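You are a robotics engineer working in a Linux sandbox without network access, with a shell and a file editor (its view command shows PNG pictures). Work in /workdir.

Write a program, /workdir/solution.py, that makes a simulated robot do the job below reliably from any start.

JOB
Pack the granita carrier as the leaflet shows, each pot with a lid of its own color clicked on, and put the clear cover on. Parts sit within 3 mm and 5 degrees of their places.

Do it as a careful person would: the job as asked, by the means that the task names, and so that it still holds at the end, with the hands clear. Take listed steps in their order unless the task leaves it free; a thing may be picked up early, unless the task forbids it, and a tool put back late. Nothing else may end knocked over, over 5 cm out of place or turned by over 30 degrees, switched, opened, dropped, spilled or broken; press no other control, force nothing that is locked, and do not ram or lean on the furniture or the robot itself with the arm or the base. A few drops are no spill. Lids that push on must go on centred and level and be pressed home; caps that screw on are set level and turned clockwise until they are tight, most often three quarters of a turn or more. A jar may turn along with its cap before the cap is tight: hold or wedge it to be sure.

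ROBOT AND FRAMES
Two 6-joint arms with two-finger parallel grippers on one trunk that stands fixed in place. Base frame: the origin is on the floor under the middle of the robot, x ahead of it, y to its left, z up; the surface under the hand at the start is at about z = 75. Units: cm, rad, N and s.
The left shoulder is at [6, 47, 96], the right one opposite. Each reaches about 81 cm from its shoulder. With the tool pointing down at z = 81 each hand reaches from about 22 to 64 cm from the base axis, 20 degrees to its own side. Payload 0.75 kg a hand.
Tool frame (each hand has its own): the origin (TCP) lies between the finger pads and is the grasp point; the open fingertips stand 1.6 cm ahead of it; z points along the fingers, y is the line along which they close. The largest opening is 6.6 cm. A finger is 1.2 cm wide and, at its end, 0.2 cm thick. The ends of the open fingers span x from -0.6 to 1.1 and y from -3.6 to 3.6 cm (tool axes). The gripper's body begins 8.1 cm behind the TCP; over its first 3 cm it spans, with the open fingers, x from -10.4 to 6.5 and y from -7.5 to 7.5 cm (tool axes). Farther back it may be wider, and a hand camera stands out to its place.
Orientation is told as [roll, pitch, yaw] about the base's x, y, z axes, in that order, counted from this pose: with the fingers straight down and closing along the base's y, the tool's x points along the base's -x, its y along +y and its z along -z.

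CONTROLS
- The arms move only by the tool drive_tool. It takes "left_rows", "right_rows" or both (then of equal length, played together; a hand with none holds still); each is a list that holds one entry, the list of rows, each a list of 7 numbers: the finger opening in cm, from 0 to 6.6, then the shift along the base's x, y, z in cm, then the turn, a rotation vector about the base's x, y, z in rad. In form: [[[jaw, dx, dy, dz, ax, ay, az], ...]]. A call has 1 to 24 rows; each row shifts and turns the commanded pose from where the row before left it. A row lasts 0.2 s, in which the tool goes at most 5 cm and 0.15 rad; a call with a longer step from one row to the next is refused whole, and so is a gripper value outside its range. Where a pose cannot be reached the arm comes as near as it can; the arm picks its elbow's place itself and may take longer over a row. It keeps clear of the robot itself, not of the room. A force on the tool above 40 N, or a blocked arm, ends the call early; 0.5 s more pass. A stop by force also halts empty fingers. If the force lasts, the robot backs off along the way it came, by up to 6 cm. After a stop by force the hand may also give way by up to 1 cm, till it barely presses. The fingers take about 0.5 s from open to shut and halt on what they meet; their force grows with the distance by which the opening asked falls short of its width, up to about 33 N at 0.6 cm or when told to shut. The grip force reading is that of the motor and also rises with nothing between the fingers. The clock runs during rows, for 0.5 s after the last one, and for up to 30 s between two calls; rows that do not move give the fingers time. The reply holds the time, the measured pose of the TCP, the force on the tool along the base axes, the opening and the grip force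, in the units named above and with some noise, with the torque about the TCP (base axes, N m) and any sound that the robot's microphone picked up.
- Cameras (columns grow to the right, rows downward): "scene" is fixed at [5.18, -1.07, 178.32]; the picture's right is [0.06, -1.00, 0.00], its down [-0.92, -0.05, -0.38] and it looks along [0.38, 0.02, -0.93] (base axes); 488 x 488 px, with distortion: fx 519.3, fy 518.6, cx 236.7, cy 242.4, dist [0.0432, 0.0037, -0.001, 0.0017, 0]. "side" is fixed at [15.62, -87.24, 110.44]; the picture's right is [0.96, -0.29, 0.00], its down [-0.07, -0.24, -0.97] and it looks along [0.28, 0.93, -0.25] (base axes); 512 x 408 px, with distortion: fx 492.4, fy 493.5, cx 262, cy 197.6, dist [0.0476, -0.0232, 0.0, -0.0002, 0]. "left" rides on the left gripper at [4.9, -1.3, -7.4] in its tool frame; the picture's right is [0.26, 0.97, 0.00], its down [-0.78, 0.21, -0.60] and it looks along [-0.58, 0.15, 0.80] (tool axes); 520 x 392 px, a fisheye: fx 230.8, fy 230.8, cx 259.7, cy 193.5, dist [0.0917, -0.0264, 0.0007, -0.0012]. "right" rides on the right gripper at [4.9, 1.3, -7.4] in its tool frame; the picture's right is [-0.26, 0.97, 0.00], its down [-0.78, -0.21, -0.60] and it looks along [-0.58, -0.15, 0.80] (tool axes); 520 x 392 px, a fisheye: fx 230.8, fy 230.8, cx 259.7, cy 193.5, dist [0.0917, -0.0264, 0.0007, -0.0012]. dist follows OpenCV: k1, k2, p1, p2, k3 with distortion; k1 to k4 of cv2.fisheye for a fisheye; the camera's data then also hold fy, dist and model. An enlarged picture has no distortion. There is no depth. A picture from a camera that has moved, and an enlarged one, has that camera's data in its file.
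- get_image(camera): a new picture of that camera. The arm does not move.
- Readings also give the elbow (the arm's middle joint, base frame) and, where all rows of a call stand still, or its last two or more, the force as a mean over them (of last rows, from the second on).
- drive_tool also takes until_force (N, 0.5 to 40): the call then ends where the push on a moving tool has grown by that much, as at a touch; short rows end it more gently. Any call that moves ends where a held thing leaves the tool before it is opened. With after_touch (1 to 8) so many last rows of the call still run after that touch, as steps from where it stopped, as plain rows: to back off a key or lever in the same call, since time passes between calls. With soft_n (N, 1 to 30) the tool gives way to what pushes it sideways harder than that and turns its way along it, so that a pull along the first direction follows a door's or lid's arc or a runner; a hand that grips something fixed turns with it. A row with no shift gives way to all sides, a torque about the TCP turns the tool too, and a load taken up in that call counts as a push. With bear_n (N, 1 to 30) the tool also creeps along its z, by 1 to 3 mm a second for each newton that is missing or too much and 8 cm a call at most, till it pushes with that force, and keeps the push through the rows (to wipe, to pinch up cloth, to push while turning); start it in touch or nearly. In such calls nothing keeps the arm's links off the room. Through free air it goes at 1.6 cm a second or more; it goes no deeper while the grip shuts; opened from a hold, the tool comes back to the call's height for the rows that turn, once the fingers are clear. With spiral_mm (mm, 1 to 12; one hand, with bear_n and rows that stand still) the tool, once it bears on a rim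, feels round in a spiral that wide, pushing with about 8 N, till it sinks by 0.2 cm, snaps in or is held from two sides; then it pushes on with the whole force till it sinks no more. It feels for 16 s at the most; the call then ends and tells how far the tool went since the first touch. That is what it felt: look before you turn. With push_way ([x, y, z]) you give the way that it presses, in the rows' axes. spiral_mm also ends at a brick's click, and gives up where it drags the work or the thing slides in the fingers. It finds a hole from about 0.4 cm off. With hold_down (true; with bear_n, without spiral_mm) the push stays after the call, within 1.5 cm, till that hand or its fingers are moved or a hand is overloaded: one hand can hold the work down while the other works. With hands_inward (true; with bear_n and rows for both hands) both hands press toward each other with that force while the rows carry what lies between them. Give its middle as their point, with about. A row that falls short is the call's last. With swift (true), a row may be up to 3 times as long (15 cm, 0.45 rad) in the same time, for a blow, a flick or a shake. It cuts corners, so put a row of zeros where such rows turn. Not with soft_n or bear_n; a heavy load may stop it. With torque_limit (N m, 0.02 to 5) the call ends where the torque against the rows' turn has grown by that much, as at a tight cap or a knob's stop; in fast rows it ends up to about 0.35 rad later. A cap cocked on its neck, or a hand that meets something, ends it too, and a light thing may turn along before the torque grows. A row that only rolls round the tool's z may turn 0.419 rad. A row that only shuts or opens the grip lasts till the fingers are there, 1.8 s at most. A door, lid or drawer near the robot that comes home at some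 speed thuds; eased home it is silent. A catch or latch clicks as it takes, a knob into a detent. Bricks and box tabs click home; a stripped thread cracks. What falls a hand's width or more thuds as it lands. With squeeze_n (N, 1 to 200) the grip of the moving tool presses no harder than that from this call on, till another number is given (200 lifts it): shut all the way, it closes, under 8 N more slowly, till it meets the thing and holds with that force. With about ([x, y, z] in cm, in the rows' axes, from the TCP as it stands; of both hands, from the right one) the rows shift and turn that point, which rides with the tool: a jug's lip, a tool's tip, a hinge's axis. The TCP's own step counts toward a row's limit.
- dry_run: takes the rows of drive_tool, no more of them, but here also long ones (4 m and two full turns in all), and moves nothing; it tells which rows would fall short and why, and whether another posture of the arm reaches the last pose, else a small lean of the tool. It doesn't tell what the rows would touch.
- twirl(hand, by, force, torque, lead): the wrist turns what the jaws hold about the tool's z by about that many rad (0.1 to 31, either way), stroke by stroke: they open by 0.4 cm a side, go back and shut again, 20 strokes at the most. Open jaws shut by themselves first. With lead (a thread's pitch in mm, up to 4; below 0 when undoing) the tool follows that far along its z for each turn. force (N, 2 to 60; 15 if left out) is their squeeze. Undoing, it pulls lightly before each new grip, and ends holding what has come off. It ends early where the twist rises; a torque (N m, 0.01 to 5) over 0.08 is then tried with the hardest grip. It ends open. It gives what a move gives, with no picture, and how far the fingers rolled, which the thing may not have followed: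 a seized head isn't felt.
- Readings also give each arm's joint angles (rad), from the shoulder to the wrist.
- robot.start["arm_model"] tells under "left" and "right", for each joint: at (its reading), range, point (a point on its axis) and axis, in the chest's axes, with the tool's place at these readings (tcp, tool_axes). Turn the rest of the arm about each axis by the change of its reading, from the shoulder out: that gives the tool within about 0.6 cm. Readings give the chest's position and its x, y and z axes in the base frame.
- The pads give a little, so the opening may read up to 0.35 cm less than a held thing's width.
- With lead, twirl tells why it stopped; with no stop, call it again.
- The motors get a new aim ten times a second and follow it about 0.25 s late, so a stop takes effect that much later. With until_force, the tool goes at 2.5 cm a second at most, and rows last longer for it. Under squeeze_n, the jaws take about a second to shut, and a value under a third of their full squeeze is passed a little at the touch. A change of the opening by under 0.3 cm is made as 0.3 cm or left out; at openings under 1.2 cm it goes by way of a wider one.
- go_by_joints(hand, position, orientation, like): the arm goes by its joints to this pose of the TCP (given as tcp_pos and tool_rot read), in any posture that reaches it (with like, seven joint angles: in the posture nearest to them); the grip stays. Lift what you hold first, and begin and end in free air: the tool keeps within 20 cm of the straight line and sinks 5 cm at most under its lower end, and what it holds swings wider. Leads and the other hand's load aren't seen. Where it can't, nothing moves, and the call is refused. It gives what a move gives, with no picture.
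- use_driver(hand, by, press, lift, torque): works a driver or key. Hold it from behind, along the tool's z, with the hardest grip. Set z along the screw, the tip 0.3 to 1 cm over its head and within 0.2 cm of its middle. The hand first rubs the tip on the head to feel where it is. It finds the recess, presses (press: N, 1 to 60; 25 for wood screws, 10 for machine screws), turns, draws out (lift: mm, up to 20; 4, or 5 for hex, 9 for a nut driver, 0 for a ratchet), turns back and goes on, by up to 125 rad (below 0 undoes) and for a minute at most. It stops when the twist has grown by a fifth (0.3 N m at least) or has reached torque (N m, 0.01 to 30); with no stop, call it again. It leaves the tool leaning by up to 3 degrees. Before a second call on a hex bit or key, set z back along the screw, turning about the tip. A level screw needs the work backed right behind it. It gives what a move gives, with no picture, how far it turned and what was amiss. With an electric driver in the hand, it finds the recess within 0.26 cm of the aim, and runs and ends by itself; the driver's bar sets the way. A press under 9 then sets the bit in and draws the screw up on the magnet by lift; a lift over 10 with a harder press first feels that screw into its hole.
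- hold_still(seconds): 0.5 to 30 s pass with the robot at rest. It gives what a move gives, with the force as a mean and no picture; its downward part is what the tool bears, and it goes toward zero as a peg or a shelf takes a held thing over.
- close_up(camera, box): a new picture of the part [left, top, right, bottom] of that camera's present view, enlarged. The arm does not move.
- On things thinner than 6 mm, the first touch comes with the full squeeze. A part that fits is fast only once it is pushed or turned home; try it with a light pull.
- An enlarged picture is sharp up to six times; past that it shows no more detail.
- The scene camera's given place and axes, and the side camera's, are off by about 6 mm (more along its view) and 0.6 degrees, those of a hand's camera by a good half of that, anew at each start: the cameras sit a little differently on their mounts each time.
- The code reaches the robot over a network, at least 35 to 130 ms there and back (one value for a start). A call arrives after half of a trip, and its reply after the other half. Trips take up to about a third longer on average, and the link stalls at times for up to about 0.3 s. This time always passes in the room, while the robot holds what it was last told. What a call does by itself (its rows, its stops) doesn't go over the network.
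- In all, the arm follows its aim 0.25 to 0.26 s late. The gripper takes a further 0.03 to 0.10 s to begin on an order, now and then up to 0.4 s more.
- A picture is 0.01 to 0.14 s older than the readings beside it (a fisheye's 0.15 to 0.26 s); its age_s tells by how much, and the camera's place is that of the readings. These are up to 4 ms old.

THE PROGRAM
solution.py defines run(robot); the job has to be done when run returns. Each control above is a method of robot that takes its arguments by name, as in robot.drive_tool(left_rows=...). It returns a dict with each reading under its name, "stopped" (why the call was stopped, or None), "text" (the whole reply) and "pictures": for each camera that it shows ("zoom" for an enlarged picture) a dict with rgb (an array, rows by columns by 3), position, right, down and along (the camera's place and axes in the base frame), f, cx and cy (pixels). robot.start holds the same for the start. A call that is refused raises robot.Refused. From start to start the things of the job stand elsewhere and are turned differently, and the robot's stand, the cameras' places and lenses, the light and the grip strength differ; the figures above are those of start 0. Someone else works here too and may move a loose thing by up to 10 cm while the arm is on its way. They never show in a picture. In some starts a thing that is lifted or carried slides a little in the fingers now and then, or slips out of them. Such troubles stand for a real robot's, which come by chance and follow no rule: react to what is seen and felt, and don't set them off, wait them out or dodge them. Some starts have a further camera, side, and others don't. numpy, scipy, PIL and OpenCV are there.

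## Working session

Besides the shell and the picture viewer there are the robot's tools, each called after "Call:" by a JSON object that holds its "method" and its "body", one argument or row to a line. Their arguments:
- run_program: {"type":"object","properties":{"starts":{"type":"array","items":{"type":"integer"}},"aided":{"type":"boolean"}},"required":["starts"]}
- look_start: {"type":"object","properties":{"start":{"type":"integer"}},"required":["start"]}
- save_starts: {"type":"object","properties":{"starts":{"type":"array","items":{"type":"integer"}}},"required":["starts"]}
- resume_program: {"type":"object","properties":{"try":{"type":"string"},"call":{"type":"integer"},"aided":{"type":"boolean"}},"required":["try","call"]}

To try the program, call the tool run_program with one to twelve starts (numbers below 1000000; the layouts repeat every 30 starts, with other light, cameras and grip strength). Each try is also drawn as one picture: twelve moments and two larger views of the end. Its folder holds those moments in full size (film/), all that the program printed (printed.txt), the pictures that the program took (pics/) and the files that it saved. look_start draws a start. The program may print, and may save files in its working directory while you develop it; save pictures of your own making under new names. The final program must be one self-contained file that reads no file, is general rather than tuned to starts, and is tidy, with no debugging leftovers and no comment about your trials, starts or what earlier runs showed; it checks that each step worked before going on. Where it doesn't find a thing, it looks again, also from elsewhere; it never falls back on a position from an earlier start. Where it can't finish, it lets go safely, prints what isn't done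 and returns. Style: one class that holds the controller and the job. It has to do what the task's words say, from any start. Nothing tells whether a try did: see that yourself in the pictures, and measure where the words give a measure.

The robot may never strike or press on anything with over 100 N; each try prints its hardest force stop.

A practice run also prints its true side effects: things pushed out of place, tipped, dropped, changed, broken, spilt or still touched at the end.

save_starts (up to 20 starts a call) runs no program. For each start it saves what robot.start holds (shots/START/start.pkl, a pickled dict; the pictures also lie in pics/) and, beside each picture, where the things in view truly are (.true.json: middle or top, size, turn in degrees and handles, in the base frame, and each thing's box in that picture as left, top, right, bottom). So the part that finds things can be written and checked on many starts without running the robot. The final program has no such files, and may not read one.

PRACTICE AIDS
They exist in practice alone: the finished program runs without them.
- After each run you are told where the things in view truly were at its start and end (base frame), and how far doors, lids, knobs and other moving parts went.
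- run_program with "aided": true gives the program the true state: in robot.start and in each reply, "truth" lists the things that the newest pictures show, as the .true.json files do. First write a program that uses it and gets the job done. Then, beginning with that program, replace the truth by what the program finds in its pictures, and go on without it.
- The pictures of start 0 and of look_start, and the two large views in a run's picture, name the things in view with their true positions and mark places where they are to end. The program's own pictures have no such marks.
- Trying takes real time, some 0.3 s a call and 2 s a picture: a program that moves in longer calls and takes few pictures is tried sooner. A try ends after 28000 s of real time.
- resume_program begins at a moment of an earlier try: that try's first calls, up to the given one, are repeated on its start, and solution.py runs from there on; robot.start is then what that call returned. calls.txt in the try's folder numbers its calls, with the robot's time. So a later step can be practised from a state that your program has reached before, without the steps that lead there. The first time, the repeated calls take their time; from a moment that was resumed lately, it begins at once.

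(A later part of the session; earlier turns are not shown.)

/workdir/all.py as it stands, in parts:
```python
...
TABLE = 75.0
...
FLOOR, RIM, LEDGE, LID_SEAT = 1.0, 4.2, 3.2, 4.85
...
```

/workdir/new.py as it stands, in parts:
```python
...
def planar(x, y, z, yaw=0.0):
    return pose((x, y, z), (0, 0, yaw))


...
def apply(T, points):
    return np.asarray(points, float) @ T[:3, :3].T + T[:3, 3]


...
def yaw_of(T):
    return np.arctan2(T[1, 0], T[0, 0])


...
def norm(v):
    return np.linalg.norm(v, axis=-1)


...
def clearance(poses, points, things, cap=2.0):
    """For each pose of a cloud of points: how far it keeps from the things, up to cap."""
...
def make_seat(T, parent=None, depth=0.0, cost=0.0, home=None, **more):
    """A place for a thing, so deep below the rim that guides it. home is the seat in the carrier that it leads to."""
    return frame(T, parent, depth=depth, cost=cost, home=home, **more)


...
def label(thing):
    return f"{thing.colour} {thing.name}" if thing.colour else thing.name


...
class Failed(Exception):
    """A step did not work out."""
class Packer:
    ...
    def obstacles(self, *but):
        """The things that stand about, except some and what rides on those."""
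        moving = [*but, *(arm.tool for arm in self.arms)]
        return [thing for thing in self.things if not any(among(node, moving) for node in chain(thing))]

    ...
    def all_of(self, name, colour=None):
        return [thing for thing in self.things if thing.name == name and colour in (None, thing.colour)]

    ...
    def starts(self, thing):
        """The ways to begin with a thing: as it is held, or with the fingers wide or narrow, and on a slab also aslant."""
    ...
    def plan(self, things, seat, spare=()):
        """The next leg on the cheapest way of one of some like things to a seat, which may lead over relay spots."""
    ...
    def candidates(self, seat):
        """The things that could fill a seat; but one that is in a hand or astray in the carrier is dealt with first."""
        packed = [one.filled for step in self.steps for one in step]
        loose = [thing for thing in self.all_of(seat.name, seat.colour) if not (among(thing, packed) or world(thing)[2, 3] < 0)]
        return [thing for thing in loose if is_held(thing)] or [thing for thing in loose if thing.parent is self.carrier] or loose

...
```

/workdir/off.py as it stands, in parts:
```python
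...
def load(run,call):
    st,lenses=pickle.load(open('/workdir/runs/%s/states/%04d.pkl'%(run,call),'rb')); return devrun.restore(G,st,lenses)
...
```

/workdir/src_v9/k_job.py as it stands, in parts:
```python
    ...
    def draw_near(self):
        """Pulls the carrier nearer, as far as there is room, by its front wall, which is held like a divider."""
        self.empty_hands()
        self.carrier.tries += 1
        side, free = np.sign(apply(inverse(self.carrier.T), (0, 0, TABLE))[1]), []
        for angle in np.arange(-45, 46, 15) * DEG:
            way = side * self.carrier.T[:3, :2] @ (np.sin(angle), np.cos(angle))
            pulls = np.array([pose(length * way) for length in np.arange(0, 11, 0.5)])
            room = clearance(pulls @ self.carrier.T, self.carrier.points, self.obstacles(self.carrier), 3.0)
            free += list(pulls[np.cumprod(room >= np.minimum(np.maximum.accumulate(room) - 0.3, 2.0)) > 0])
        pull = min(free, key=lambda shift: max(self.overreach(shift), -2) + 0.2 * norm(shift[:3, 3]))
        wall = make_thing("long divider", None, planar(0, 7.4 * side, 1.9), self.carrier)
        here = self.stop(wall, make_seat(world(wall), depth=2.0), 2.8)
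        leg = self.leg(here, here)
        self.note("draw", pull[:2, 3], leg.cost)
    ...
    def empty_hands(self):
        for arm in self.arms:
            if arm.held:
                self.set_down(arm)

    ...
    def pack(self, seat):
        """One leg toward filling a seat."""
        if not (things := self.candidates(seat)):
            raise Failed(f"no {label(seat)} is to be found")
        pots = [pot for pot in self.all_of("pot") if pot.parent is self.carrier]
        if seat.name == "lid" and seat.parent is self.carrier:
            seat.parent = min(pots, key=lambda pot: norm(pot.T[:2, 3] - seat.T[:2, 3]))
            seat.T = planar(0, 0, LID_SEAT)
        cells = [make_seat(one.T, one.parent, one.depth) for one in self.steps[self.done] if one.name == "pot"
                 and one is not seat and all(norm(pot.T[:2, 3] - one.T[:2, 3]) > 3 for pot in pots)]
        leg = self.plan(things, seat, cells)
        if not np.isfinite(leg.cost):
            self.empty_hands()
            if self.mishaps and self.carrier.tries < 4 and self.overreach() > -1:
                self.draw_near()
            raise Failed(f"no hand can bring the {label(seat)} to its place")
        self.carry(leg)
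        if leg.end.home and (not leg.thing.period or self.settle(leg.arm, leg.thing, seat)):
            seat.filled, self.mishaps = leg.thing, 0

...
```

```bash
cd /workdir && cat > t72.py <<'E'
from off import *
import collections
part=int(sys.argv[1]); rng=np.random.default_rng(part); rotate=len(sys.argv)>2
runs=sorted(r[5:] for r in glob.glob('runs/05[013]_start*'))[part::2]
def ideal(P,step):
    """packs a step with ideal moves; returns the worst leg cost"""
    worst=0; todo=list(step); skips=0
    while todo:
        seat=todo[0]; things=P.candidates(seat)
        pots=[p for p in P.all_of('pot') if p.parent is P.carrier]
        if seat.name=='lid' and seat.parent is P.carrier:
            seat.parent=min(pots,key=lambda p:norm(p.T[:2,3]-seat.T[:2,3])); seat.T=planar(0,0,LID_SEAT)
        cells=[make_seat(o.T,o.parent,o.depth) for o in step if o.name=='pot' and o is not seat and all(norm(p.T[:2,3]-o.T[:2,3])>3 for p in pots)]
        leg=P.plan(things,seat,cells)
        if not np.isfinite(leg.cost):
            skips+=1
            if skips>len(todo):
                takeable=any(np.isfinite(s.cost).any() for t in things for s in P.starts(t))
                return 'seat' if takeable else 'thing'
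            todo.append(todo.pop(0)); worst=999; continue
        worst=max(worst,leg.cost); t=leg.thing
        if leg.end.home: t.T,t.parent=seat.T,seat.parent; seat.filled=t; todo.pop(0); skips=0
        else:
            t.T,t.parent=leg.end.T@leg.end_turn,leg.end.parent; t.relays+=1
            if t.relays>5: return 'loop'
    return worst
t0=time.time()
for run in runs:
    calls=sorted(int(f[-8:-4]) for f in glob.glob('runs/%s/states/*.pkl'%run))
    log=open('runs/%s/log.txt'%run).read(); import re
    firsts={}
    for m in re.finditer(r'PACK step (\d) call (\d+)',log): firsts.setdefault(int(m[1]),int(m[2]))
    for k,name in ((2,'freezer pack'),(3,'spoon packet'),(4,'pot'),(5,'lid'),(5,'lid'),(6,'cover')):
        if k not in firsts: continue
        P=load(run,firsts[k]); P.done=k; step=P.steps[k]
        for _ in range(50):
            c=[t for t in P.all_of(name) if t.parent is None and not t.lost]
            if not c: break
            t=c[rng.integers(len(c))]; a=rng.uniform(0,6.28); d=rng.uniform(4,10)
            T=planar(*(t.T[:2,3]+d*np.array([np.cos(a),np.sin(a)])),TABLE,yaw_of(t.T)+rng.uniform(-.4,.4))
            if clearance(T,t.points,P.obstacles(t))[0]>0.5 and apply(T,t.points)[:,0].min()>24: break
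        else: continue
        if not c: continue
        t.T=T; room=clearance(T,t.points,P.obstacles(t),5)[0]; reach=min(norm(T[:2,3]-a.shoulder[:2]) for a in P.arms)
        r=ideal(P,step); print(run,name,'room %.1f reach %.1f'%(room,reach),T[:2,3],r if isinstance(r,str) else round(r),'t %.0f'%(time.time()-t0),flush=True)
E
(timeout 560 python3 t72.py 0 > t72_0.txt 2>&1 &) ; timeout 560 python3 t72.py 1 > t72_1.txt 2>&1; sleep 2; wc -l t72_?.txt; grep -hE "seat|thing|loop| 999 |Error" t72_?.txt; tail -n 3 t72_0.txt
```

```text
  38 t72_0.txt
  56 t72_1.txt
  94 total
050_start132 cover room 5.0 reach 51.7 [ 57.44 -41.44] 11 t 517
051_start127 freezer pack room 0.0 reach 46.0 [ 50.44 -34.96] 10 t 520
051_start127 spoon packet room 3.0 reach 28.8 [ 30.41 -31.72] 5 t 521
```

```bash
cd /workdir && cat t72_?.txt | awk '{print $(NF-2), $0}' | sort -n -r | head -8 | cut -c1-120; tail -n 2 t72_1.txt
```

```text
25 050_start132 pot room 5.0 reach 75.2 [79.53 31.35] 25 t 466
21 050_start124 pot room 5.0 reach 74.2 [79.78 39.35] 21 t 137
18 050_start130 pot room 0.0 reach 68.4 [65.68 13.51] 18 t 372
17 050_start125 pot room 1.0 reach 54.9 [55.62 23.61] 17 t 93
17 050_start124 lid room 4.0 reach 35.4 [39.29 34.91] 17 t 213
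17 050_start124 lid room 3.0 reach 40.4 [36.45 20.45] 17 t 179
15 050_start152 freezer pack room 0.0 reach 31.9 [ 34.15 -32.04] 15 t 245
15 050_start120 pot room 1.0 reach 44.0 [48.97 37.64] 15 t 42
051_start141 freezer pack room 2.0 reach 33.0 [ 31.91 -26.62] 9 t 556
051_start141 spoon packet room 3.0 reach 26.1 [ 28.19 -33.28] 6 t 557
```

```bash
cd /workdir && python3 - <<'E'
p='src/k_job.py'; s=open(p).read()
a='''            self.empty_hands()
            if self.mishaps and self.carrier.tries < 4'''
b='''            self.empty_hands()
            if not any(np.isfinite(start.cost).any() for thing in things for start in self.starts(thing)):
                self.steps[self.done].sort(key=lambda one: one is seat)
                raise Failed(f"no hand can get at the {label(seat)}")
            if self.mishaps and self.carrier.tries < 4'''
assert a in s; s=s.replace(a,b)
a='''        """One leg toward filling a seat."""'''
b='''        """One leg toward filling a seat. If its thing is hemmed in, the other seats of the step come first."""'''
assert a in s; s=s.replace(a,b)
open(p,'w').write(s)
E
cp stub.py solution.py; grep -vE "nudge" runs/053_start162/log.txt | awk '$1>=596 && $1<=625' | cut -c1-150 | head -24;  grep -vE "nudge" runs/053_start167/log.txt | awk '$1>=752 && $1<=790' | cut -c1-170 | head -20
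```

```text
 596 gripped [ 0.1 -0.1 -0. ] 4.58
 598    STOP stopped in row 6 (left hand): the held thing left the tool; the commanded pose is now the measured one
 598    SOUND heard: thud
 598 FAILED the left arm was stopped on its way: stopped in row 6 (left hand): the held thing left the tool; the commanded pose is now the measured on
 603 seek carrier False 0.71 [56.86 -3.54] -85.96
 604 seek yellow pot False 0.83 [55.44 27.08] -0.00
 604 PACK step 4 call 604 t 2213
 604 leg yellow pot left 15.00 21.84 [43.2  3.6 75. ]
 606   obs [105] share [0.95] n [37] fix [-0.01 -0.04  0.02  0.03  0.02 -0.  ] pot [ 0.17  0.63 -0.   -0.   -0.    0.  ] w 6.58
 608   obs [106] share [1.] n [45] fix [ 0.04 -0.    0.22  0.01  0.09 -0.01] pot [-0.72  0.04 -0.   -0.   -0.    0.  ] w 6.58
 613 gripped [-0.02  0.08 -0.17] 4.52
 616 slide [ 0.95 -0.22  0.78  0.1  -0.71 -0.  ] [7.23]
 616   obs [107] share [0.9] n [37] fix [ 0. -0. -0.  0.  0. -0.] pot [ 0.18 -0.25 -0.14 -0.28 -0.17 -0.  ] w 4.52
 754 aligned [ 0.59 -0.05 10.18 -0.05 -0.18  0.29]
 763 down [ 0.4  -1.37  3.95 -1.03 -0.69  0.05] [  8.5 -12.6   6.5]
 770    SOUND heard: snap
 771 press [ 1.48 -1.94  2.1 ] [ 6.4 -9.9 21. ] True
 774 centred [ 0.43 -0.03  1.24]
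 776 PACK step 5 call 776 t 2300
 779   show [133]
 779 REVIEW [ 8.  10.  10.  57.3 57.3 57.3] [ 5.9   1.81  1.01  0.09  2.02  1.    6.09 -4.14  1.01 -6.02  1.97  1.   -0.08 -4.03  1.  ]
 779 leg green lid left 22.50 6.39 [48.6   6.13 80.85]
 782   obs [134] share [0.92] n [35] fix [ 0.12  0.08  0.55  0.1   0.03 -0.01] lid [-1.86 -1.28 -0.   -0.   -0.    0.  ] w 6.59
 784   obs [135] share [0.91] n [31] fix [ 0.01 -0.    0.42  0.07  0.03 -0.  ] lid [-0.08  0.   -0.   -0.   -0.    0.  ] w 6.59
 789 gripped [-0.07  0.1  -0.03] 5.25
```

Call:
{"method": "run_program", "body": {
  "starts": [168,169,170,171,172,173,174,175,176,177,178,179]
}}

```text
start 168: the program ran to its end; ended at 1600 s after 1079 calls; force stops 0; side effects: none; picture: runs/055_start168/film.png
truly, at the start (base frame, cm): carrier base middle [49.2, -5.8, 77.1], turned 89.0 degrees; long divider middle [37.2, -1.2, 77.8], turned -88.0 degrees; short divider middle [32.2, 5.2, 77.8], turned -88.0 degrees; freezer pack middle [39.9, -21.3, 78.1], turned -2.0 degrees; short divider middle [32.7, -8.0, 77.8], turned -88.0 degrees; freezer pack middle [54.4, -22.0, 78.1], turned 3.0 degrees; spoon packet middle [28.4, -39.3, 77.8], turned -89.0 degrees; granita pot middle [49.5, 25.0, 77.7], turned -90.0 degrees; granita pot middle [61.6, 15.2, 77.7], turned -92.0 degrees; granita pot middle [57.0, 39.7, 77.7], turned 172.0 degrees; granita pot middle [52.5, 14.4, 77.7], turned -62.0 degrees; granita pot middle [47.2, 40.4, 77.7], turned 55.0 degrees; granita pot middle [62.7, 23.0, 77.7], turned -101.0 degrees; carrier cover middle [47.9, -35.6, 79.3], turned 8.0 degrees; pot lid middle [74.9, 24.7, 75.8], turned 166.0 degrees; pot lid middle [39.1, 34.4, 75.8], turned 100.0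 degrees
truly, at the end (base frame, cm): carrier base middle [49.2, -5.8, 77.1], turned 89.0 degrees; long divider middle [50.3, -5.8, 77.6], turned -91.0 degrees; short divider middle [50.3, -8.8, 77.6], turned 179.0 degrees; freezer pack middle [50.4, 4.4, 79.1], turned -1.0 degrees; short divider middle [50.4, -2.8, 77.6], turned 179.0 degrees; freezer pack middle [50.1, -16.1, 79.1], turned -1.0 degrees; spoon packet middle [43.2, -5.7, 78.8], turned 90.0 degrees; granita pot middle [47.1, -11.7, 78.7], turned -20.0 degrees; granita pot middle [53.3, 0.0, 78.7], turned -112.0 degrees; granita pot middle [47.4, 0.2, 78.7], turned 112.0 degrees; granita pot middle [53.3, -11.9, 78.7], turned -84.0 degrees; granita pot middle [53.4, -5.9, 78.7], turned 86.0 degrees; granita pot middle [47.3, -5.8, 78.7], turned -52.0 degrees; carrier cover middle [49.2, -5.8, 82.5], turned 89.0 degrees; pot lid middle [53.4, -5.9, 81.7], turned 136.0 degrees; pot lid middle [53.3, 0.0, 81.7], turned 139.0 degrees

start 169: the program ran to its end; ended at 1501 s after 958 calls; force stops 0; side effects: none; picture: runs/055_start169/film.png
truly, at the start (base frame, cm): carrier base middle [53.8, -1.8, 77.1], turned -82.0 degrees; long divider middle [35.6, -3.0, 77.8], turned -91.0 degrees; short divider middle [30.9, 3.7, 77.8], turned -91.0 degrees; freezer pack middle [52.4, -18.4, 78.1], turned -177.0 degrees; short divider middle [30.8, -9.5, 77.8], turned -91.0 degrees; freezer pack middle [54.7, -24.5, 78.1], turned 0.0 degrees; spoon packet middle [30.6, -35.4, 77.8], turned 112.0 degrees; granita pot middle [59.4, 23.6, 77.7], turned 124.0 degrees; granita pot middle [58.5, 16.4, 77.7], turned -92.0 degrees; granita pot middle [56.4, 34.7, 77.7], turned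 -87.0 degrees; granita pot middle [49.5, 16.5, 77.7], turned -90.0 degrees; granita pot middle [40.7, 25.1, 77.7], turned -76.0 degrees; granita pot middle [67.5, 23.9, 77.7], turned -101.0 degrees; carrier cover middle [49.2, -36.4, 79.3], turned -3.0 degrees; pot lid middle [63.9, 39.6, 75.8], turned -8.0 degrees; pot lid middle [49.5, 24.1, 75.8], turned 35.0 degrees
truly, at the end (base frame, cm): carrier base middle [53.8, -1.8, 77.1], turned -82.0 degrees; long divider middle [52.7, -1.9, 77.6], turned -82.0 degrees; short divider middle [53.1, -4.9, 77.6], turned -172.0 degrees; freezer pack middle [54.2, -12.0, 79.1], turned -172.0 degrees; short divider middle [52.3, 1.1, 77.6], turned -172.0 degrees; freezer pack middle [51.4, 8.1, 79.1], turned -172.0 degrees; spoon packet middle [59.8, -1.0, 78.8], turned 98.0 degrees; granita pot middle [49.8, -2.4, 78.7], turned 143.0 degrees; granita pot middle [50.5, -8.3, 78.7], turned -44.0 degrees; granita pot middle [56.5, -7.4, 78.7], turned -29.0 degrees; granita pot middle [48.8, 3.7, 78.7], turned -150.0 degrees; granita pot middle [54.9, 4.5, 78.7], turned -171.0 degrees; granita pot middle [55.6, -1.5, 78.7], turned -91.0 degrees; carrier cover middle [53.8, -1.7, 82.5], turned 98.0 degrees; pot lid middle [49.8, -2.4, 81.7], turned -10.0 degrees; pot lid middle [50.5, -8.3, 81.7], turned 114.0 degrees

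start 170: the program ran to its end; ended at 1367 s after 905 calls; force stops 0; side effects: none; picture: runs/055_start170/film.png
truly, at the start (base frame, cm): carrier base middle [51.0, 2.0, 77.1], turned -90.0 degrees; long divider middle [34.3, 2.7, 77.8], turned -82.0 degrees; short divider middle [28.6, 8.6, 77.8], turned -82.0 degrees; freezer pack middle [41.1, -15.5, 78.1], turned -22.0 degrees; short divider middle [30.5, -4.5, 77.8], turned -82.0 degrees; freezer pack middle [54.4, -13.6, 78.1], turned -4.0 degrees; spoon packet middle [31.2, -19.8, 77.8], turned -81.0 degrees; granita pot middle [53.4, 28.0, 77.7], turned -91.0 degrees; granita pot middle [62.0, 22.9, 77.7], turned 52.0 degrees; granita pot middle [68.3, 43.6, 77.7], turned 116.0 degrees; granita pot middle [51.1, 20.2, 77.7], turned -73.0 degrees; granita pot middle [66.2, 33.5, 77.7], turned -16.0 degrees; granita pot middle [57.7, 38.2, 77.7], turned -146.0 degrees; carrier cover middle [50.0, -30.3, 79.3], turned -5.0 degrees; pot lid middle [48.6, 37.6, 75.8], turned -174.0 degrees; pot lid middle [32.7, 21.9, 75.8], turned -82.0 degrees
truly, at the end (base frame, cm): carrier base middle [51.0, 2.0, 77.1], turned -90.0 degrees; long divider middle [49.9, 2.0, 77.6], turned -90.0 degrees; short divider middle [50.0, -1.0, 77.6], turned 180.0 degrees; freezer pack middle [50.0, 12.1, 79.1], turned -180.0 degrees; short divider middle [49.9, 5.0, 77.6], turned 0.0 degrees; freezer pack middle [50.0, -8.1, 79.1], turned 0.0 degrees; spoon packet middle [57.0, 2.1, 78.8], turned -90.0 degrees; granita pot middle [52.9, 8.0, 78.7], turned -111.0 degrees; granita pot middle [46.9, -4.0, 78.7], turned 42.0 degrees; granita pot middle [52.9, -3.9, 78.7], turned 97.0 degrees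; granita pot middle [46.9, 8.0, 78.7], turned -114.0 degrees; granita pot middle [46.9, 1.9, 78.7], turned -58.0 degrees; granita pot middle [53.0, 1.9, 78.7], turned -136.0 degrees; carrier cover middle [51.1, 1.9, 82.5], turned 90.0 degrees; pot lid middle [52.9, 8.0, 81.7], turned -174.0 degrees; pot lid middle [46.9, -4.0, 81.7], turned -21.0 degrees

start 171: the program ran to its end; ended at 1466 s after 995 calls; force stops 0; side effects: none; picture: runs/055_start171/film.png
truly, at the start (base frame, cm): carrier base middle [52.4, -0.5, 77.1], turned -90.0 degrees; long divider middle [32.6, -2.1, 77.8], turned -91.0 degrees; short divider middle [28.0, 4.6, 77.8], turned -91.0 degrees; freezer pack middle [33.5, -21.0, 78.1], turned 11.0 degrees; short divider middle [27.7, -8.5, 77.8], turned -91.0 degrees; freezer pack middle [50.5, -18.2, 78.1], turned 2.0 degrees; spoon packet middle [28.8, -39.7, 77.8], turned -72.0 degrees; granita pot middle [49.4, 25.3, 77.7], turned -40.0 degrees; granita pot middle [62.9, 17.7, 77.7], turned 93.0 degrees; granita pot middle [57.4, 40.5, 77.7], turned 95.0 degrees; granita pot middle [50.7, 16.8, 77.7], turned -89.0 degrees; granita pot middle [72.7, 36.1, 77.7], turned 122.0 degrees; granita pot middle [58.6, 28.9, 77.7], turned -8.0 degrees; carrier cover middle [47.5, -37.6, 79.3], turned -1.0 degrees; pot lid middle [49.2, 39.6, 75.8], turned -56.0 degrees; pot lid middle [32.0, 19.5, 75.8], turned -71.0 degrees
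truly, at the end (base frame, cm): carrier base middle [52.1, -0.3, 77.1], turned -91.0 degrees; long divider middle [51.0, -0.3, 77.6], turned -91.0 degrees; short divider middle [50.9, -3.2, 77.6], turned 179.0 degrees; freezer pack middle [51.3, 9.8, 79.1], turned 179.0 degrees; short divider middle [51.1, 2.7, 77.6], turned -1.0 degrees; freezer pack middle [50.7, -10.5, 79.1], turned -2.0 degrees; spoon packet middle [58.1, -0.4, 78.8], turned 89.0 degrees; granita pot middle [54.2, 5.7, 78.7], turned -51.0 degrees; granita pot middle [53.9, -0.4, 78.7], turned 83.0 degrees; granita pot middle [53.8, -6.2, 78.7], turned 142.0 degrees; granita pot middle [48.1, 5.8, 78.7], turned -110.0 degrees; granita pot middle [47.9, -0.3, 78.7], turned 88.0 degrees; granita pot middle [47.8, -6.3, 78.7], turned 2.0 degrees; carrier cover middle [52.0, -0.2, 82.5], turned -91.0 degrees; pot lid middle [47.9, -0.3, 81.7], turned -26.0 degrees; pot lid middle [47.8, -6.3, 81.7], turned 13.0 degrees

start 172: the program ran to its end; ended at 2505 s after 1490 calls; force stops 1, the hardest at 40 N; side effects: none; picture: runs/055_start172/film.png
truly, at the start (base frame, cm): carrier base middle [50.2, -0.7, 77.1], turned -88.0 degrees; long divider middle [35.3, 2.8, 77.8], turned -78.0 degrees; short divider middle [29.2, 8.2, 77.8], turned -78.0 degrees; freezer pack middle [34.8, -19.2, 78.1], turned -174.0 degrees; short divider middle [32.0, -4.7, 77.8], turned -78.0 degrees; freezer pack middle [54.6, -19.0, 78.1], turned -18.0 degrees; spoon packet middle [31.3, -30.0, 77.8], turned -101.0 degrees; granita pot middle [49.8, 33.0, 77.7], turned 11.0 degrees; granita pot middle [57.0, 21.0, 77.7], turned -123.0 degrees; granita pot middle [76.8, 32.5,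 77.7], turned -160.0 degrees; granita pot middle [48.2, 23.2, 77.7], turned -76.0 degrees; granita pot middle [60.9, 42.9, 77.7], turned -31.0 degrees; granita pot middle [58.7, 34.8, 77.7], turned -55.0 degrees; carrier cover middle [50.6, -32.5, 79.3], turned -176.0 degrees; pot lid middle [47.1, 43.6, 75.8], turned 180.0 degrees; pot lid middle [30.0, 22.0, 75.8], turned -83.0 degrees
truly, at the end (base frame, cm): carrier base middle [55.1, -1.5, 77.1], turned -88.0 degrees; long divider middle [54.0, -1.5, 77.6], turned -88.0 degrees; short divider middle [54.1, -4.5, 77.6], turned -178.0 degrees; freezer pack middle [53.6, 8.7, 79.1], turned 3.0 degrees; short divider middle [53.8, 1.5, 77.6], turned 2.0 degrees; freezer pack middle [54.5, -11.7, 79.1], turned 2.0 degrees; spoon packet middle [61.1, -1.3, 78.8], turned -87.0 degrees; granita pot middle [56.6, 4.6, 78.7], turned 15.0 degrees; granita pot middle [51.2, -7.8, 78.7], turned -174.0 degrees; granita pot middle [51.2, 4.9, 78.7], turned 156.0 degrees; granita pot middle [57.1, -7.3, 78.7], turned -106.0 degrees; granita pot middle [37.7, -3.0, 77.4], turned 166.0 degrees; granita pot middle [57.0, -1.4, 78.7], turned -31.0 degrees; carrier cover middle [50.6, -32.5, 79.3], turned -176.0 degrees; pot lid middle [38.4, -0.2, 77.8], turned -10.0 degrees; pot lid middle [51.2, -7.8, 81.7], turned 17.0 degrees
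Clearing the left hand: the yellow lid did not go into place.
Gave up: the yellow lid has turned in the fingers. Not packed: yellow lid, yellow lid, green lid, cover.

start 173: the program ran to its end; ended at 1286 s after 867 calls; force stops 0; side effects: none; picture: runs/055_start173/film.png
truly, at the start (base frame, cm): carrier base middle [52.7, -0.9, 77.1], turned -92.0 degrees; long divider middle [36.9, -4.7, 77.8], turned -98.0 degrees; short divider middle [33.0, 2.5, 77.8], turned -98.0 degrees; freezer pack middle [50.8, -18.0, 78.1], turned -1.0 degrees; short divider middle [31.2, -10.6, 77.8], turned -98.0 degrees; freezer pack middle [46.4, -23.4, 78.1], turned 21.0 degrees; spoon packet middle [31.0, -36.2, 77.8], turned 102.0 degrees; granita pot middle [49.4, 24.5, 77.7], turned -86.0 degrees; granita pot middle [60.5, 17.4, 77.7], turned 73.0 degrees; granita pot middle [47.9, 35.1, 77.7], turned -156.0 degrees; granita pot middle [50.1, 17.2, 77.7], turned -93.0 degrees; granita pot middle [58.1, 37.7, 77.7], turned -147.0 degrees; granita pot middle [58.0, 27.4, 77.7], turned -52.0 degrees; carrier cover middle [49.9, -37.0, 79.3], turned 1.0 degrees; pot lid middle [39.2, 34.6, 75.8], turned -86.0 degrees; pot lid middle [30.9, 14.3, 75.8], turned -94.0 degrees
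truly, at the end (base frame, cm): carrier base middle [52.7, -0.9, 77.1], turned -92.0 degrees; long divider middle [51.6, -0.9, 77.6], turned -92.0 degrees; short divider middle [51.5, -3.9, 77.6], turned 178.0 degrees; freezer pack middle [52.0, 9.2, 79.1], turned 178.0 degrees; short divider middle [51.7, 2.1, 77.6], turned -2.0 degrees; freezer pack middle [51.4, -11.0, 79.1], turned -2.0 degrees; spoon packet middle [58.7, -1.1, 78.8], turned 88.0 degrees; granita pot middle [54.8, 5.1, 78.7], turned -87.0 degrees; granita pot middle [48.3, -6.7, 78.7], turned 80.0 degrees; granita pot middle [48.9, 5.2, 78.7], turned -176.0 degrees; granita pot middle [54.3, -7.0, 78.7], turned -55.0 degrees; granita pot middle [48.6, -0.7, 78.7], turned 166.0 degrees; granita pot middle [54.6, -0.9, 78.7], turned -33.0 degrees; carrier cover middle [52.8, -1.0, 82.5], turned 88.0 degrees; pot lid middle [48.6, -0.7, 81.7], turned -47.0 degrees; pot lid middle [48.3, -6.7, 81.7], turned -15.0 degrees

start 174: the program ran to its end; ended at 1588 s after 966 calls; force stops 0; side effects: none; picture: runs/055_start174/film.png
truly, at the start (base frame, cm): carrier base middle [51.8, -5.1, 77.1], turned -97.0 degrees; long divider middle [33.6, -5.1, 77.8], turned -93.0 degrees; short divider middle [29.1, 1.7, 77.8], turned -93.0 degrees; freezer pack middle [42.0, -21.8, 78.1], turned 3.0 degrees; short divider middle [28.5, -11.5, 77.8], turned -93.0 degrees; freezer pack middle [58.4, -22.4, 78.1], turned 179.0 degrees; spoon packet middle [30.6, -32.5, 77.8], turned -66.0 degrees; granita pot middle [50.0, 30.0, 77.7], turned -86.0 degrees; granita pot middle [59.2, 17.7, 77.7], turned -149.0 degrees; granita pot middle [76.1, 34.2, 77.7], turned 151.0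 degrees; granita pot middle [51.5, 16.5, 77.7], turned -83.0 degrees; granita pot middle [54.2, 38.5, 77.7], turned 66.0 degrees; granita pot middle [61.5, 30.0, 77.7], turned 11.0 degrees; carrier cover middle [51.5, -35.9, 79.3], turned -5.0 degrees; pot lid middle [41.2, 33.1, 75.8], turned -2.0 degrees; pot lid middle [31.1, 15.9, 75.8], turned -113.0 degrees
truly, at the end (base frame, cm): carrier base middle [51.8, -5.1, 77.1], turned -97.0 degrees; long divider middle [50.7, -5.0, 77.6], turned -97.0 degrees; short divider middle [50.4, -7.9, 77.6], turned 173.0 degrees; freezer pack middle [49.6, -15.1, 79.1], turned -7.0 degrees; short divider middle [51.1, -2.0, 77.6], turned -7.0 degrees; freezer pack middle [51.8, 5.2, 79.1], turned 173.0 degrees; spoon packet middle [57.7, -5.8, 78.8], turned 84.0 degrees; granita pot middle [54.4, 0.5, 78.7], turned -92.0 degrees; granita pot middle [53.6, -5.4, 78.7], turned 173.0 degrees; granita pot middle [48.3, 1.4, 78.7], turned 176.0 degrees; granita pot middle [53.1, -11.3, 78.7], turned -59.0 degrees; granita pot middle [47.6, -4.6, 78.7], turned -21.0 degrees; granita pot middle [46.9, -10.6, 78.7], turned 13.0 degrees; carrier cover middle [51.8, -5.2, 82.5], turned 83.0 degrees; pot lid middle [47.6, -4.6, 81.7], turned -88.0 degrees; pot lid middle [53.6, -5.4, 81.7], turned -140.0 degrees

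start 175: the program ran to its end; ended at 1726 s after 1093 calls; force stops 0; side effects: none; picture: runs/055_start175/film.png
truly, at the start (base frame, cm): carrier base middle [54.6, -7.8, 77.1], turned -84.0 degrees; long divider middle [35.8, -7.5, 77.8], turned -76.0 degrees; short divider middle [29.6, -2.2, 77.8], turned -76.0 degrees; freezer pack middle [38.5, -26.6, 78.1], turned -6.0 degrees; short divider middle [32.7, -15.0, 77.8], turned -76.0 degrees; freezer pack middle [60.0, -26.1, 78.1], turned 19.0 degrees; spoon packet middle [32.1, -38.5, 77.8], turned 84.0 degrees; granita pot middle [47.3, 19.8, 77.7], turned -87.0 degrees; granita pot middle [61.0, 13.1, 77.7], turned -102.0 degrees; granita pot middle [58.3, 32.0, 77.7], turned -118.0 degrees; granita pot middle [52.8, 12.5, 77.7], turned 134.0 degrees; granita pot middle [70.7, 19.3, 77.7], turned 41.0 degrees; granita pot middle [61.2, 21.5, 77.7], turned -167.0 degrees; carrier cover middle [50.5, -41.2, 79.3], turned -13.0 degrees; pot lid middle [40.5, 28.5, 75.8], turned -90.0 degrees; pot lid middle [32.6, 12.7, 75.8], turned 64.0 degrees
truly, at the end (base frame, cm): carrier base middle [54.6, -7.8, 77.1], turned -84.0 degrees; long divider middle [53.6, -7.9, 77.6], turned -84.0 degrees; short divider middle [53.9, -10.9, 77.6], turned -174.0 degrees; freezer pack middle [52.7, 2.3, 79.1], turned 5.0 degrees; short divider middle [53.3, -5.0, 77.6], turned -175.0 degrees; freezer pack middle [54.6, -18.1, 79.1], turned 5.0 degrees; spoon packet middle [60.7, -7.3, 78.8], turned 96.0 degrees; granita pot middle [56.0, -1.6, 78.7], turned -136.0 degrees; granita pot middle [56.6, -7.6, 78.7], turned -176.0 degrees; granita pot middle [57.2, -13.5, 78.7], turned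 61.0 degrees; granita pot middle [50.0, -2.2, 78.7], turned 130.0 degrees; granita pot middle [50.5, -8.3, 78.7], turned 46.0 degrees; granita pot middle [51.2, -14.2, 78.7], turned 10.0 degrees; carrier cover middle [54.6, -7.8, 82.5], turned 95.0 degrees; pot lid middle [56.0, -1.6, 81.7], turned -34.0 degrees; pot lid middle [51.2, -14.2, 81.7], turned 72.0 degrees

start 176: the program ran to its end; ended at 1636 s after 1073 calls; force stops 0; side effects: none; picture: runs/055_start176/film.png
truly, at the start (base frame, cm): carrier base middle [52.9, -4.5, 77.1], turned -90.0 degrees; long divider middle [38.1, -1.7, 77.8], turned -83.0 degrees; short divider middle [32.5, 4.2, 77.8], turned -83.0 degrees; freezer pack middle [36.4, -19.7, 78.1], turned -5.0 degrees; short divider middle [34.1, -8.8, 77.8], turned -83.0 degrees; freezer pack middle [49.8, -22.8, 78.1], turned 12.0 degrees; spoon packet middle [30.8, -39.9, 77.8], turned 131.0 degrees; granita pot middle [49.9, 26.6, 77.7], turned 176.0 degrees; granita pot middle [73.4, 29.0, 77.7], turned 74.0 degrees; granita pot middle [58.4, 32.4, 77.7], turned -151.0 degrees; granita pot middle [58.4, 13.2, 77.7], turned -120.0 degrees; granita pot middle [49.1, 38.3, 77.7], turned -114.0 degrees; granita pot middle [49.0, 15.4, 77.7], turned 146.0 degrees; carrier cover middle [49.5, -35.0, 79.3], turned 0.0 degrees; pot lid middle [40.6, 33.2, 75.8], turned -70.0 degrees; pot lid middle [30.6, 22.9, 75.8], turned 118.0 degrees
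truly, at the end (base frame, cm): carrier base middle [52.9, -4.5, 77.1], turned -90.0 degrees; long divider middle [51.8, -4.5, 77.6], turned -90.0 degrees; short divider middle [51.8, -7.4, 77.6], turned 180.0 degrees; freezer pack middle [52.0, -14.6, 79.1], turned -1.0 degrees; short divider middle [51.9, -1.4, 77.6], turned 180.0 degrees; freezer pack middle [52.0, 5.7, 79.1], turned -180.0 degrees; spoon packet middle [59.0, -4.6, 78.8], turned -90.0 degrees; granita pot middle [48.9, -4.4, 78.7], turned 114.0 degrees; granita pot middle [54.9, -4.4, 78.7], turned 35.0 degrees; granita pot middle [54.9, -10.5, 78.7], turned 160.0 degrees; granita pot middle [48.9, 1.5, 78.7], turned -179.0 degrees; granita pot middle [54.9, 1.5, 78.7], turned 114.0 degrees; granita pot middle [48.8, -10.6, 78.7], turned 85.0 degrees; carrier cover middle [53.0, -4.5, 82.5], turned -90.0 degrees; pot lid middle [54.9, 1.5, 81.7], turned 154.0 degrees; pot lid middle [48.8, -10.6, 81.7], turned 7.0 degrees

start 177: the program ran to its end; ended at 1300 s after 834 calls; force stops 0; side effects: none; picture: runs/055_start177/film.png
truly, at the start (base frame, cm): carrier base middle [49.5, -2.7, 77.1], turned -89.0 degrees; long divider middle [35.7, -2.9, 77.8], turned -90.0 degrees; short divider middle [30.9, 3.7, 77.8], turned -90.0 degrees; freezer pack middle [31.6, -22.9, 78.1], turned -39.0 degrees; short divider middle [30.8, -9.5, 77.8], turned -90.0 degrees; freezer pack middle [44.7, -19.1, 78.1], turned 173.0 degrees; spoon packet middle [31.0, -38.1, 77.8], turned -78.0 degrees; granita pot middle [48.3, 24.7, 77.7], turned 133.0 degrees; granita pot middle [69.0, 33.1, 77.7], turned -128.0 degrees; granita pot middle [59.4, 40.5, 77.7], turned 125.0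 degrees; granita pot middle [58.9, 24.1, 77.7], turned -121.0 degrees; granita pot middle [51.1, 35.4, 77.7], turned 76.0 degrees; granita pot middle [56.4, 15.1, 77.7], turned 70.0 degrees; carrier cover middle [52.3, -35.3, 79.3], turned -2.0 degrees; pot lid middle [39.6, 34.8, 75.8], turned -141.0 degrees; pot lid middle [31.2, 17.2, 75.8], turned -86.0 degrees
truly, at the end (base frame, cm): carrier base middle [49.5, -2.7, 77.1], turned -89.0 degrees; long divider middle [48.5, -2.7, 77.6], turned -89.0 degrees; short divider middle [48.5, -5.6, 77.6], turned -179.0 degrees; freezer pack middle [48.3, 7.5, 79.1], turned 1.0 degrees; short divider middle [48.4, 0.4, 77.6], turned 1.0 degrees; freezer pack middle [48.7, -12.8, 79.1], turned -180.0 degrees; spoon packet middle [55.6, -2.6, 78.8], turned -89.0 degrees; granita pot middle [45.4, -2.7, 78.7], turned 164.0 degrees; granita pot middle [51.5, -2.7, 78.7], turned -127.0 degrees; granita pot middle [45.3, 3.3, 78.7], turned 67.0 degrees; granita pot middle [51.5, -8.6, 78.7], turned -89.0 degrees; granita pot middle [51.4, 3.5, 78.7], turned -22.0 degrees; granita pot middle [45.4, -8.8, 78.7], turned 91.0 degrees; carrier cover middle [49.6, -2.6, 82.5], turned 91.0 degrees; pot lid middle [51.4, 3.5, 81.7], turned -111.0 degrees; pot lid middle [45.4, -8.8, 81.7], turned -175.0 degrees

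start 178: the program ran to its end; ended at 990 s after 618 calls; force stops 0; side effects: none; picture: runs/055_start178/film.png
truly, at the start (base frame, cm): carrier base middle [53.1, -3.1, 77.1], turned -96.0 degrees; long divider middle [36.8, -3.1, 77.8], turned -95.0 degrees; short divider middle [32.6, 3.9, 77.8], turned -95.0 degrees; freezer pack middle [42.8, -20.9, 78.1], turned -16.0 degrees; short divider middle [31.4, -9.2, 77.8], turned -95.0 degrees; freezer pack middle [55.9, -22.1, 78.1], turned -14.0 degrees; spoon packet middle [29.4, -32.1, 77.8], turned -105.0 degrees; granita pot middle [78.1, 31.9, 77.7], turned -134.0 degrees; granita pot middle [56.6, 19.0, 77.7], turned -89.0 degrees; granita pot middle [54.8, 38.4, 77.7], turned -160.0 degrees; granita pot middle [48.5, 15.2, 77.7], turned -76.0 degrees; granita pot middle [52.6, 28.5, 77.7], turned 52.0 degrees; granita pot middle [64.4, 25.5, 77.7], turned -91.0 degrees; carrier cover middle [48.7, -34.9, 79.3], turned -1.0 degrees; pot lid middle [46.9, 38.8, 75.8], turned -4.0 degrees; pot lid middle [32.4, 16.8, 75.8], turned -112.0 degrees
truly, at the end (base frame, cm): carrier base middle [53.1, -3.1, 77.1], turned -96.0 degrees; long divider middle [52.0, -3.0, 77.6], turned -96.0 degrees; short divider middle [51.7, -5.9, 77.6], turned 174.0 degrees; freezer pack middle [51.0, -13.1, 79.1], turned -6.0 degrees; short divider middle [52.4, 0.0, 77.6], turned -6.0 degrees; freezer pack middle [49.9, -18.2, 77.4], turned -6.0 degrees; spoon packet middle [29.4, -32.1, 77.8], turned -105.0 degrees; granita pot middle [78.1, 31.9, 77.7], turned -134.0 degrees; granita pot middle [56.6, 19.0, 77.7], turned -89.0 degrees; granita pot middle [54.8, 38.4, 77.7], turned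 -160.0 degrees; granita pot middle [48.5, 15.2, 77.7], turned -76.0 degrees; granita pot middle [52.6, 28.5, 77.7], turned 52.0 degrees; granita pot middle [64.4, 25.5, 77.7], turned -91.0 degrees; carrier cover middle [48.7, -34.9, 79.3], turned -1.0 degrees; pot lid middle [46.9, 38.8, 75.8], turned -4.0 degrees; pot lid middle [32.4, 16.8, 75.8], turned -112.0 degrees
Gave up: no freezer pack is to be found. Not packed: freezer pack, spoon packet, green pot, red pot, red pot, yellow pot, yellow pot, green pot, green lid, red lid, red lid, yellow lid, yellow lid, green lid, cover.

start 179: the program ran to its end; ended at 1993 s after 1265 calls; force stops 0; side effects: none; picture: runs/055_start179/film.png
truly, at the start (base frame, cm): carrier base middle [59.6, -7.5, 77.1], turned -95.0 degrees; long divider middle [41.5, -7.9, 77.8], turned -78.0 degrees; short divider middle [35.4, -2.4, 77.8], turned -78.0 degrees; freezer pack middle [45.1, -27.1, 78.1], turned -19.0 degrees; short divider middle [38.2, -15.3, 77.8], turned -78.0 degrees; freezer pack middle [61.1, -27.3, 78.1], turned 5.0 degrees; spoon packet middle [39.3, -41.5, 77.8], turned -107.0 degrees; granita pot middle [54.8, 21.7, 77.7], turned -43.0 degrees; granita pot middle [60.5, 11.9, 77.7], turned -105.0 degrees; granita pot middle [72.8, 20.9, 77.7], turned 63.0 degrees; granita pot middle [53.0, 10.3, 77.7], turned -94.0 degrees; granita pot middle [57.6, 31.0, 77.7], turned -11.0 degrees; granita pot middle [66.8, 29.8, 77.7], turned -79.0 degrees; carrier cover middle [64.7, -41.8, 79.3], turned 4.0 degrees; pot lid middle [45.3, 35.3, 75.8], turned -136.0 degrees; pot lid middle [38.3, 12.5, 75.8], turned -92.0 degrees
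truly, at the end (base frame, cm): carrier base middle [59.6, -7.5, 77.1], turned -95.0 degrees; long divider middle [58.5, -7.4, 77.6], turned -95.0 degrees; short divider middle [58.3, -10.3, 77.6], turned 175.0 degrees; freezer pack middle [59.4, 2.8, 79.1], turned 175.0 degrees; short divider middle [58.8, -4.3, 77.6], turned -5.0 degrees; freezer pack middle [57.8, -17.5, 79.1], turned -5.0 degrees; spoon packet middle [65.6, -8.1, 78.8], turned -95.0 degrees; granita pot middle [62.1, -1.8, 78.7], turned -118.0 degrees; granita pot middle [55.0, -13.1, 78.7], turned -100.0 degrees; granita pot middle [56.0, -1.1, 78.7], turned 117.0 degrees; granita pot middle [60.9, -13.6, 78.7], turned -161.0 degrees; granita pot middle [55.5, -7.1, 78.7], turned -46.0 degrees; granita pot middle [61.5, -7.7, 78.7], turned -75.0 degrees; carrier cover middle [59.6, -7.4, 82.5], turned 85.0 degrees; pot lid middle [55.5, -7.1, 81.7], turned 128.0 degrees; pot lid middle [61.5, -7.7, 81.7], turned -128.0 degrees
```

```bash
cd /workdir && grep -vE "nudge" runs/055_start178/log.txt | awk '/PACK step 2/{f=1} f' | cut -c1-190 | head -48
```

```text
 225 PACK step 2 call 225 t 912
 225 leg freezer pack right 15.00 4.59 [ 51.26 -12.77  76.  ]
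 228   obs [36] share [0.97] n [60] fix [ 0.04  0.02  0.22 -0.03  0.02  0.  ] freez [ 0.48  0.49 -0.   -0.    0.   -0.06] w 3.76
 230   obs [37] share [0.98] n [62] fix [ 0.01 -0.01  0.34 -0.16  0.03 -0.  ] freez [ 0.11 -0.08 -0.   -0.   -0.    0.07] w 3.76
 235 gripped [ 0.06 -0.01 -0.02] 1.72
 237    STOP stopped in row 5 (right hand): the held thing left the tool; the commanded pose is now the measured one
 237 FAILED the right arm was stopped on its way: stopped in row 5 (right hand): the held thing left the tool; the commanded pose is now the measured one
 243 seek carrier False 0.83 [53.39 -2.74] -95.85
 247 seek freezer pack False 0.30 [0. 0.] 0.00
 251 seek carrier False 0.85 [53.39 -2.74] -95.85
 254 seek freezer pack False 0.30 [0. 0.] 0.00
 261 seek freezer pack False 0.30 [0. 0.] 0.00
 264 seek freezer pack False 0.30 [0. 0.] 0.00
 269 seek freezer pack False 0.30 [0. 0.] 0.00
 274 seek freezer pack False 0.30 [0. 0.] 0.00
 274 PACK step 2 call 274 t 1067
 274 leg freezer pack right 15.00 4.62 [ 51.26 -12.77  76.  ]
 276   obs [38] share [1.] n [62] fix [ 0.09  0.11  0.17 -0.16 -0.06  0.01] freez [ 0.87  2.06 -0.   -0.   -0.   -1.66] w 3.80
 278   obs [39] share [1.] n [63] fix [ 0.   -0.01  0.08 -0.26 -0.01 -0.  ] freez [ 0.11 -0.13  0.   -0.   -0.    0.05] w 3.80
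 284 gripped [ 0.03  0.08 -0.02] 1.72
 289 side [0.84] [ 0.42  0.66  1.3  -0.11  0.22 -0.1 ]
 289 slide [-0.1  -0.25  0.02  0.14  0.09 -0.42] [14.67]
 289   obs [40, 41, 42] share [0.84 0.9 ] n [158 988] fix [ 0.86 -0.13 -0.68  0.22 -0.19  0.05] freez [-0.12  0.05  0.54 -0.15  0.2  -0.02] carri [ 0.04  0.03  0.    0.    0.   -0.01] w 1.72
 293 side [0.87] [ 0.3   0.41  1.53 -0.1   0.25 -0.08]
 293 slide [ 0.11  0.01 -1.09  0.32 -0.13  0.02] [14.45]
 293   obs [43, 44, 45] share [0.85 0.91] n [169 983] fix [ 0.7  -0.39 -1.24  0.34 -0.36 -0.04] freez [-0.07  0.16  1.07 -0.18  0.06  0.12] carri [ 0.04  0.02  0.    0.    0.   -0.01] w 1.72
 298 aligned [ 0.28  0.12 34.2  -0.48  0.28 -0.39]
 312 down [ 1.28  0.48 -1.01 -0.29 -0.03 -0.48] [8.9 7.8 3. ]
 316   obs [] share [0.94] n [580] fix [ 0.53 -0.22 -0.59  0.15 -0.11 -0.01] carri [-0.01  0.01  0.    0.    0.   -0.01] w 2.44
 317 side [0.87] [ 0.63  1.28  2.74 -0.04  0.36 -0.12]
 317 RESULT [-0.03  0.85 -0.21  0.04 -1.78 -0.24] [59.5 -0.2 59.5 -0.2 65.8 -0.2 11.3 17.  11.  24.3]
 317   show [46, 47, 48]
 317 PACK step 2 call 317 t 1165
 317 FAILED no freezer pack is to be found
 323 seek carrier False 0.84 [53.39 -2.74] -95.86
 326 seek freezer pack False 0.30 [0. 0.] 0.00
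 330 seek carrier False 0.84 [53.39 -2.74] -95.85
 334 seek freezer pack False 0.30 [0. 0.] 0.00
 339 seek freezer pack False 0.30 [0. 0.] 0.00
 341 seek freezer pack False 0.30 [0. 0.] 0.00
 347 seek freezer pack False 0.30 [0. 0.] 0.00
 353 seek freezer pack False 0.30 [0. 0.] 0.00
 353 PACK step 2 call 353 t 1278
 353 FAILED no freezer pack is to be found
 358 seek carrier False 0.84 [53.39 -2.74] -95.86
 362 seek freezer pack False 0.30 [0. 0.] 0.00
 366 seek carrier False 0.84 [53.39 -2.74] -95.85
 370 seek freezer pack False 0.30 [0. 0.] 0.00
```

View /workdir/runs/055_start178/film.png

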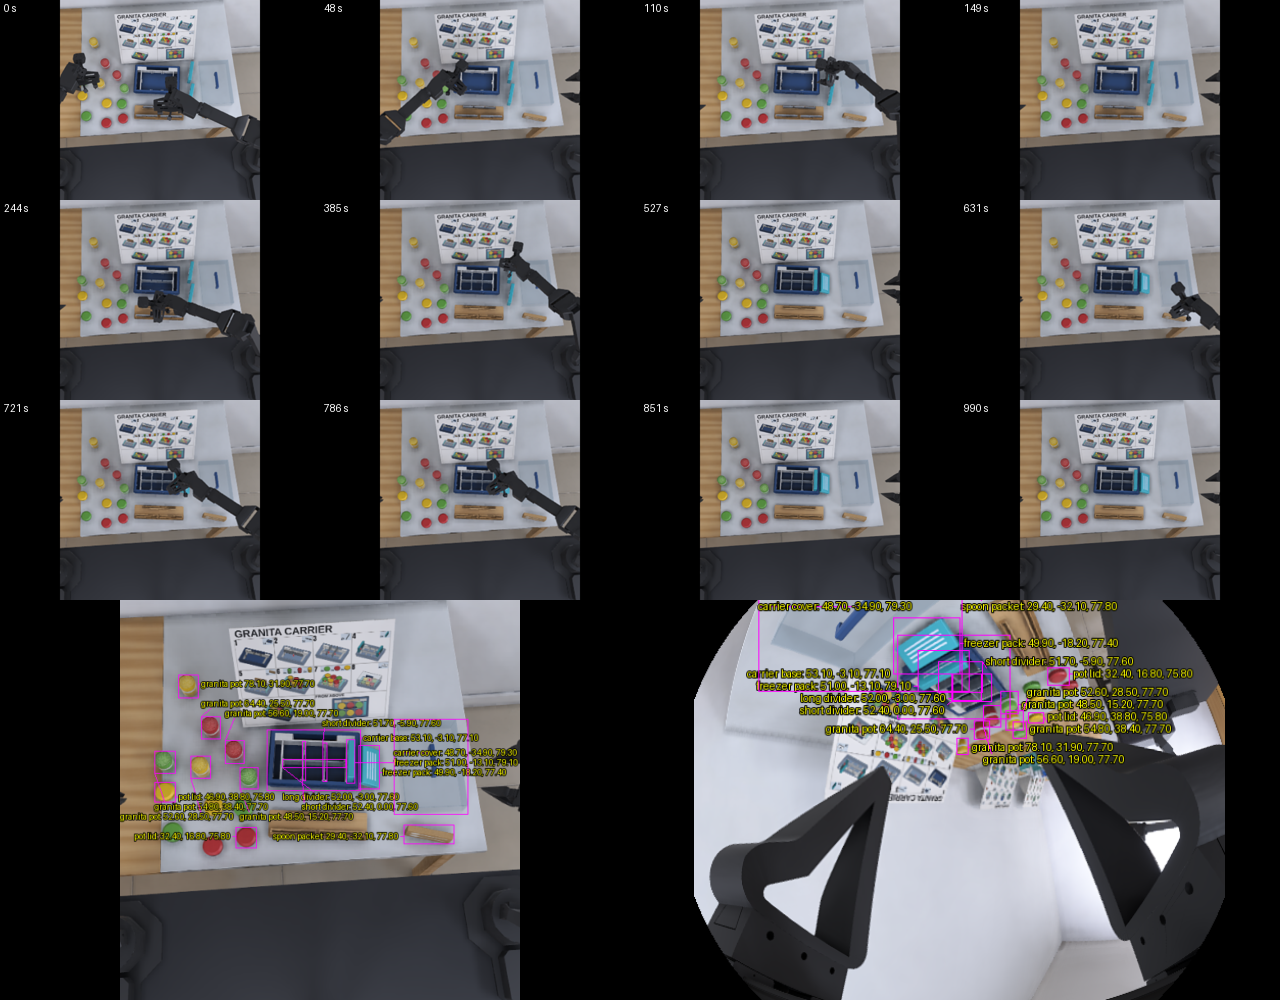

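```bash
cd /workdir && grep -nE "FAILED|STOP|SOUND heard: thud" runs/055_start172/log.txt | cut -c1-150 | head -30
```

```text
35:  68 FAILED the carrier has moved
354: 455    STOP stopped in row 6 (left hand): the held thing left the tool; the commanded pose is now the measured one
355: 457 FAILED the green pot has slipped out
682: 849    STOP stopped in row 24 (left hand): the held thing left the tool; the commanded pose is now the measured one
683: 849 FAILED the left arm was stopped on its way: stopped in row 24 (left hand): the held thing left the tool; the commanded pose is now the measur
750: 934 FAILED the yellow lid did not go into place
799: 993 FAILED the yellow lid did not go into place
879:1089 FAILED the yellow lid did not go into place
931:1153 FAILED the yellow lid did not go into place
1051:1295 FAILED the yellow lid did not go into place
1097:1351 FAILED the yellow lid has turned in the fingers
1186:1461 FAILED the yellow lid has turned in the fingers
1190:1464    STOP stopped in row 18 (left hand): the force on the tool passed its limit at 40 N (the readings are from after the stop); the commanded 
```

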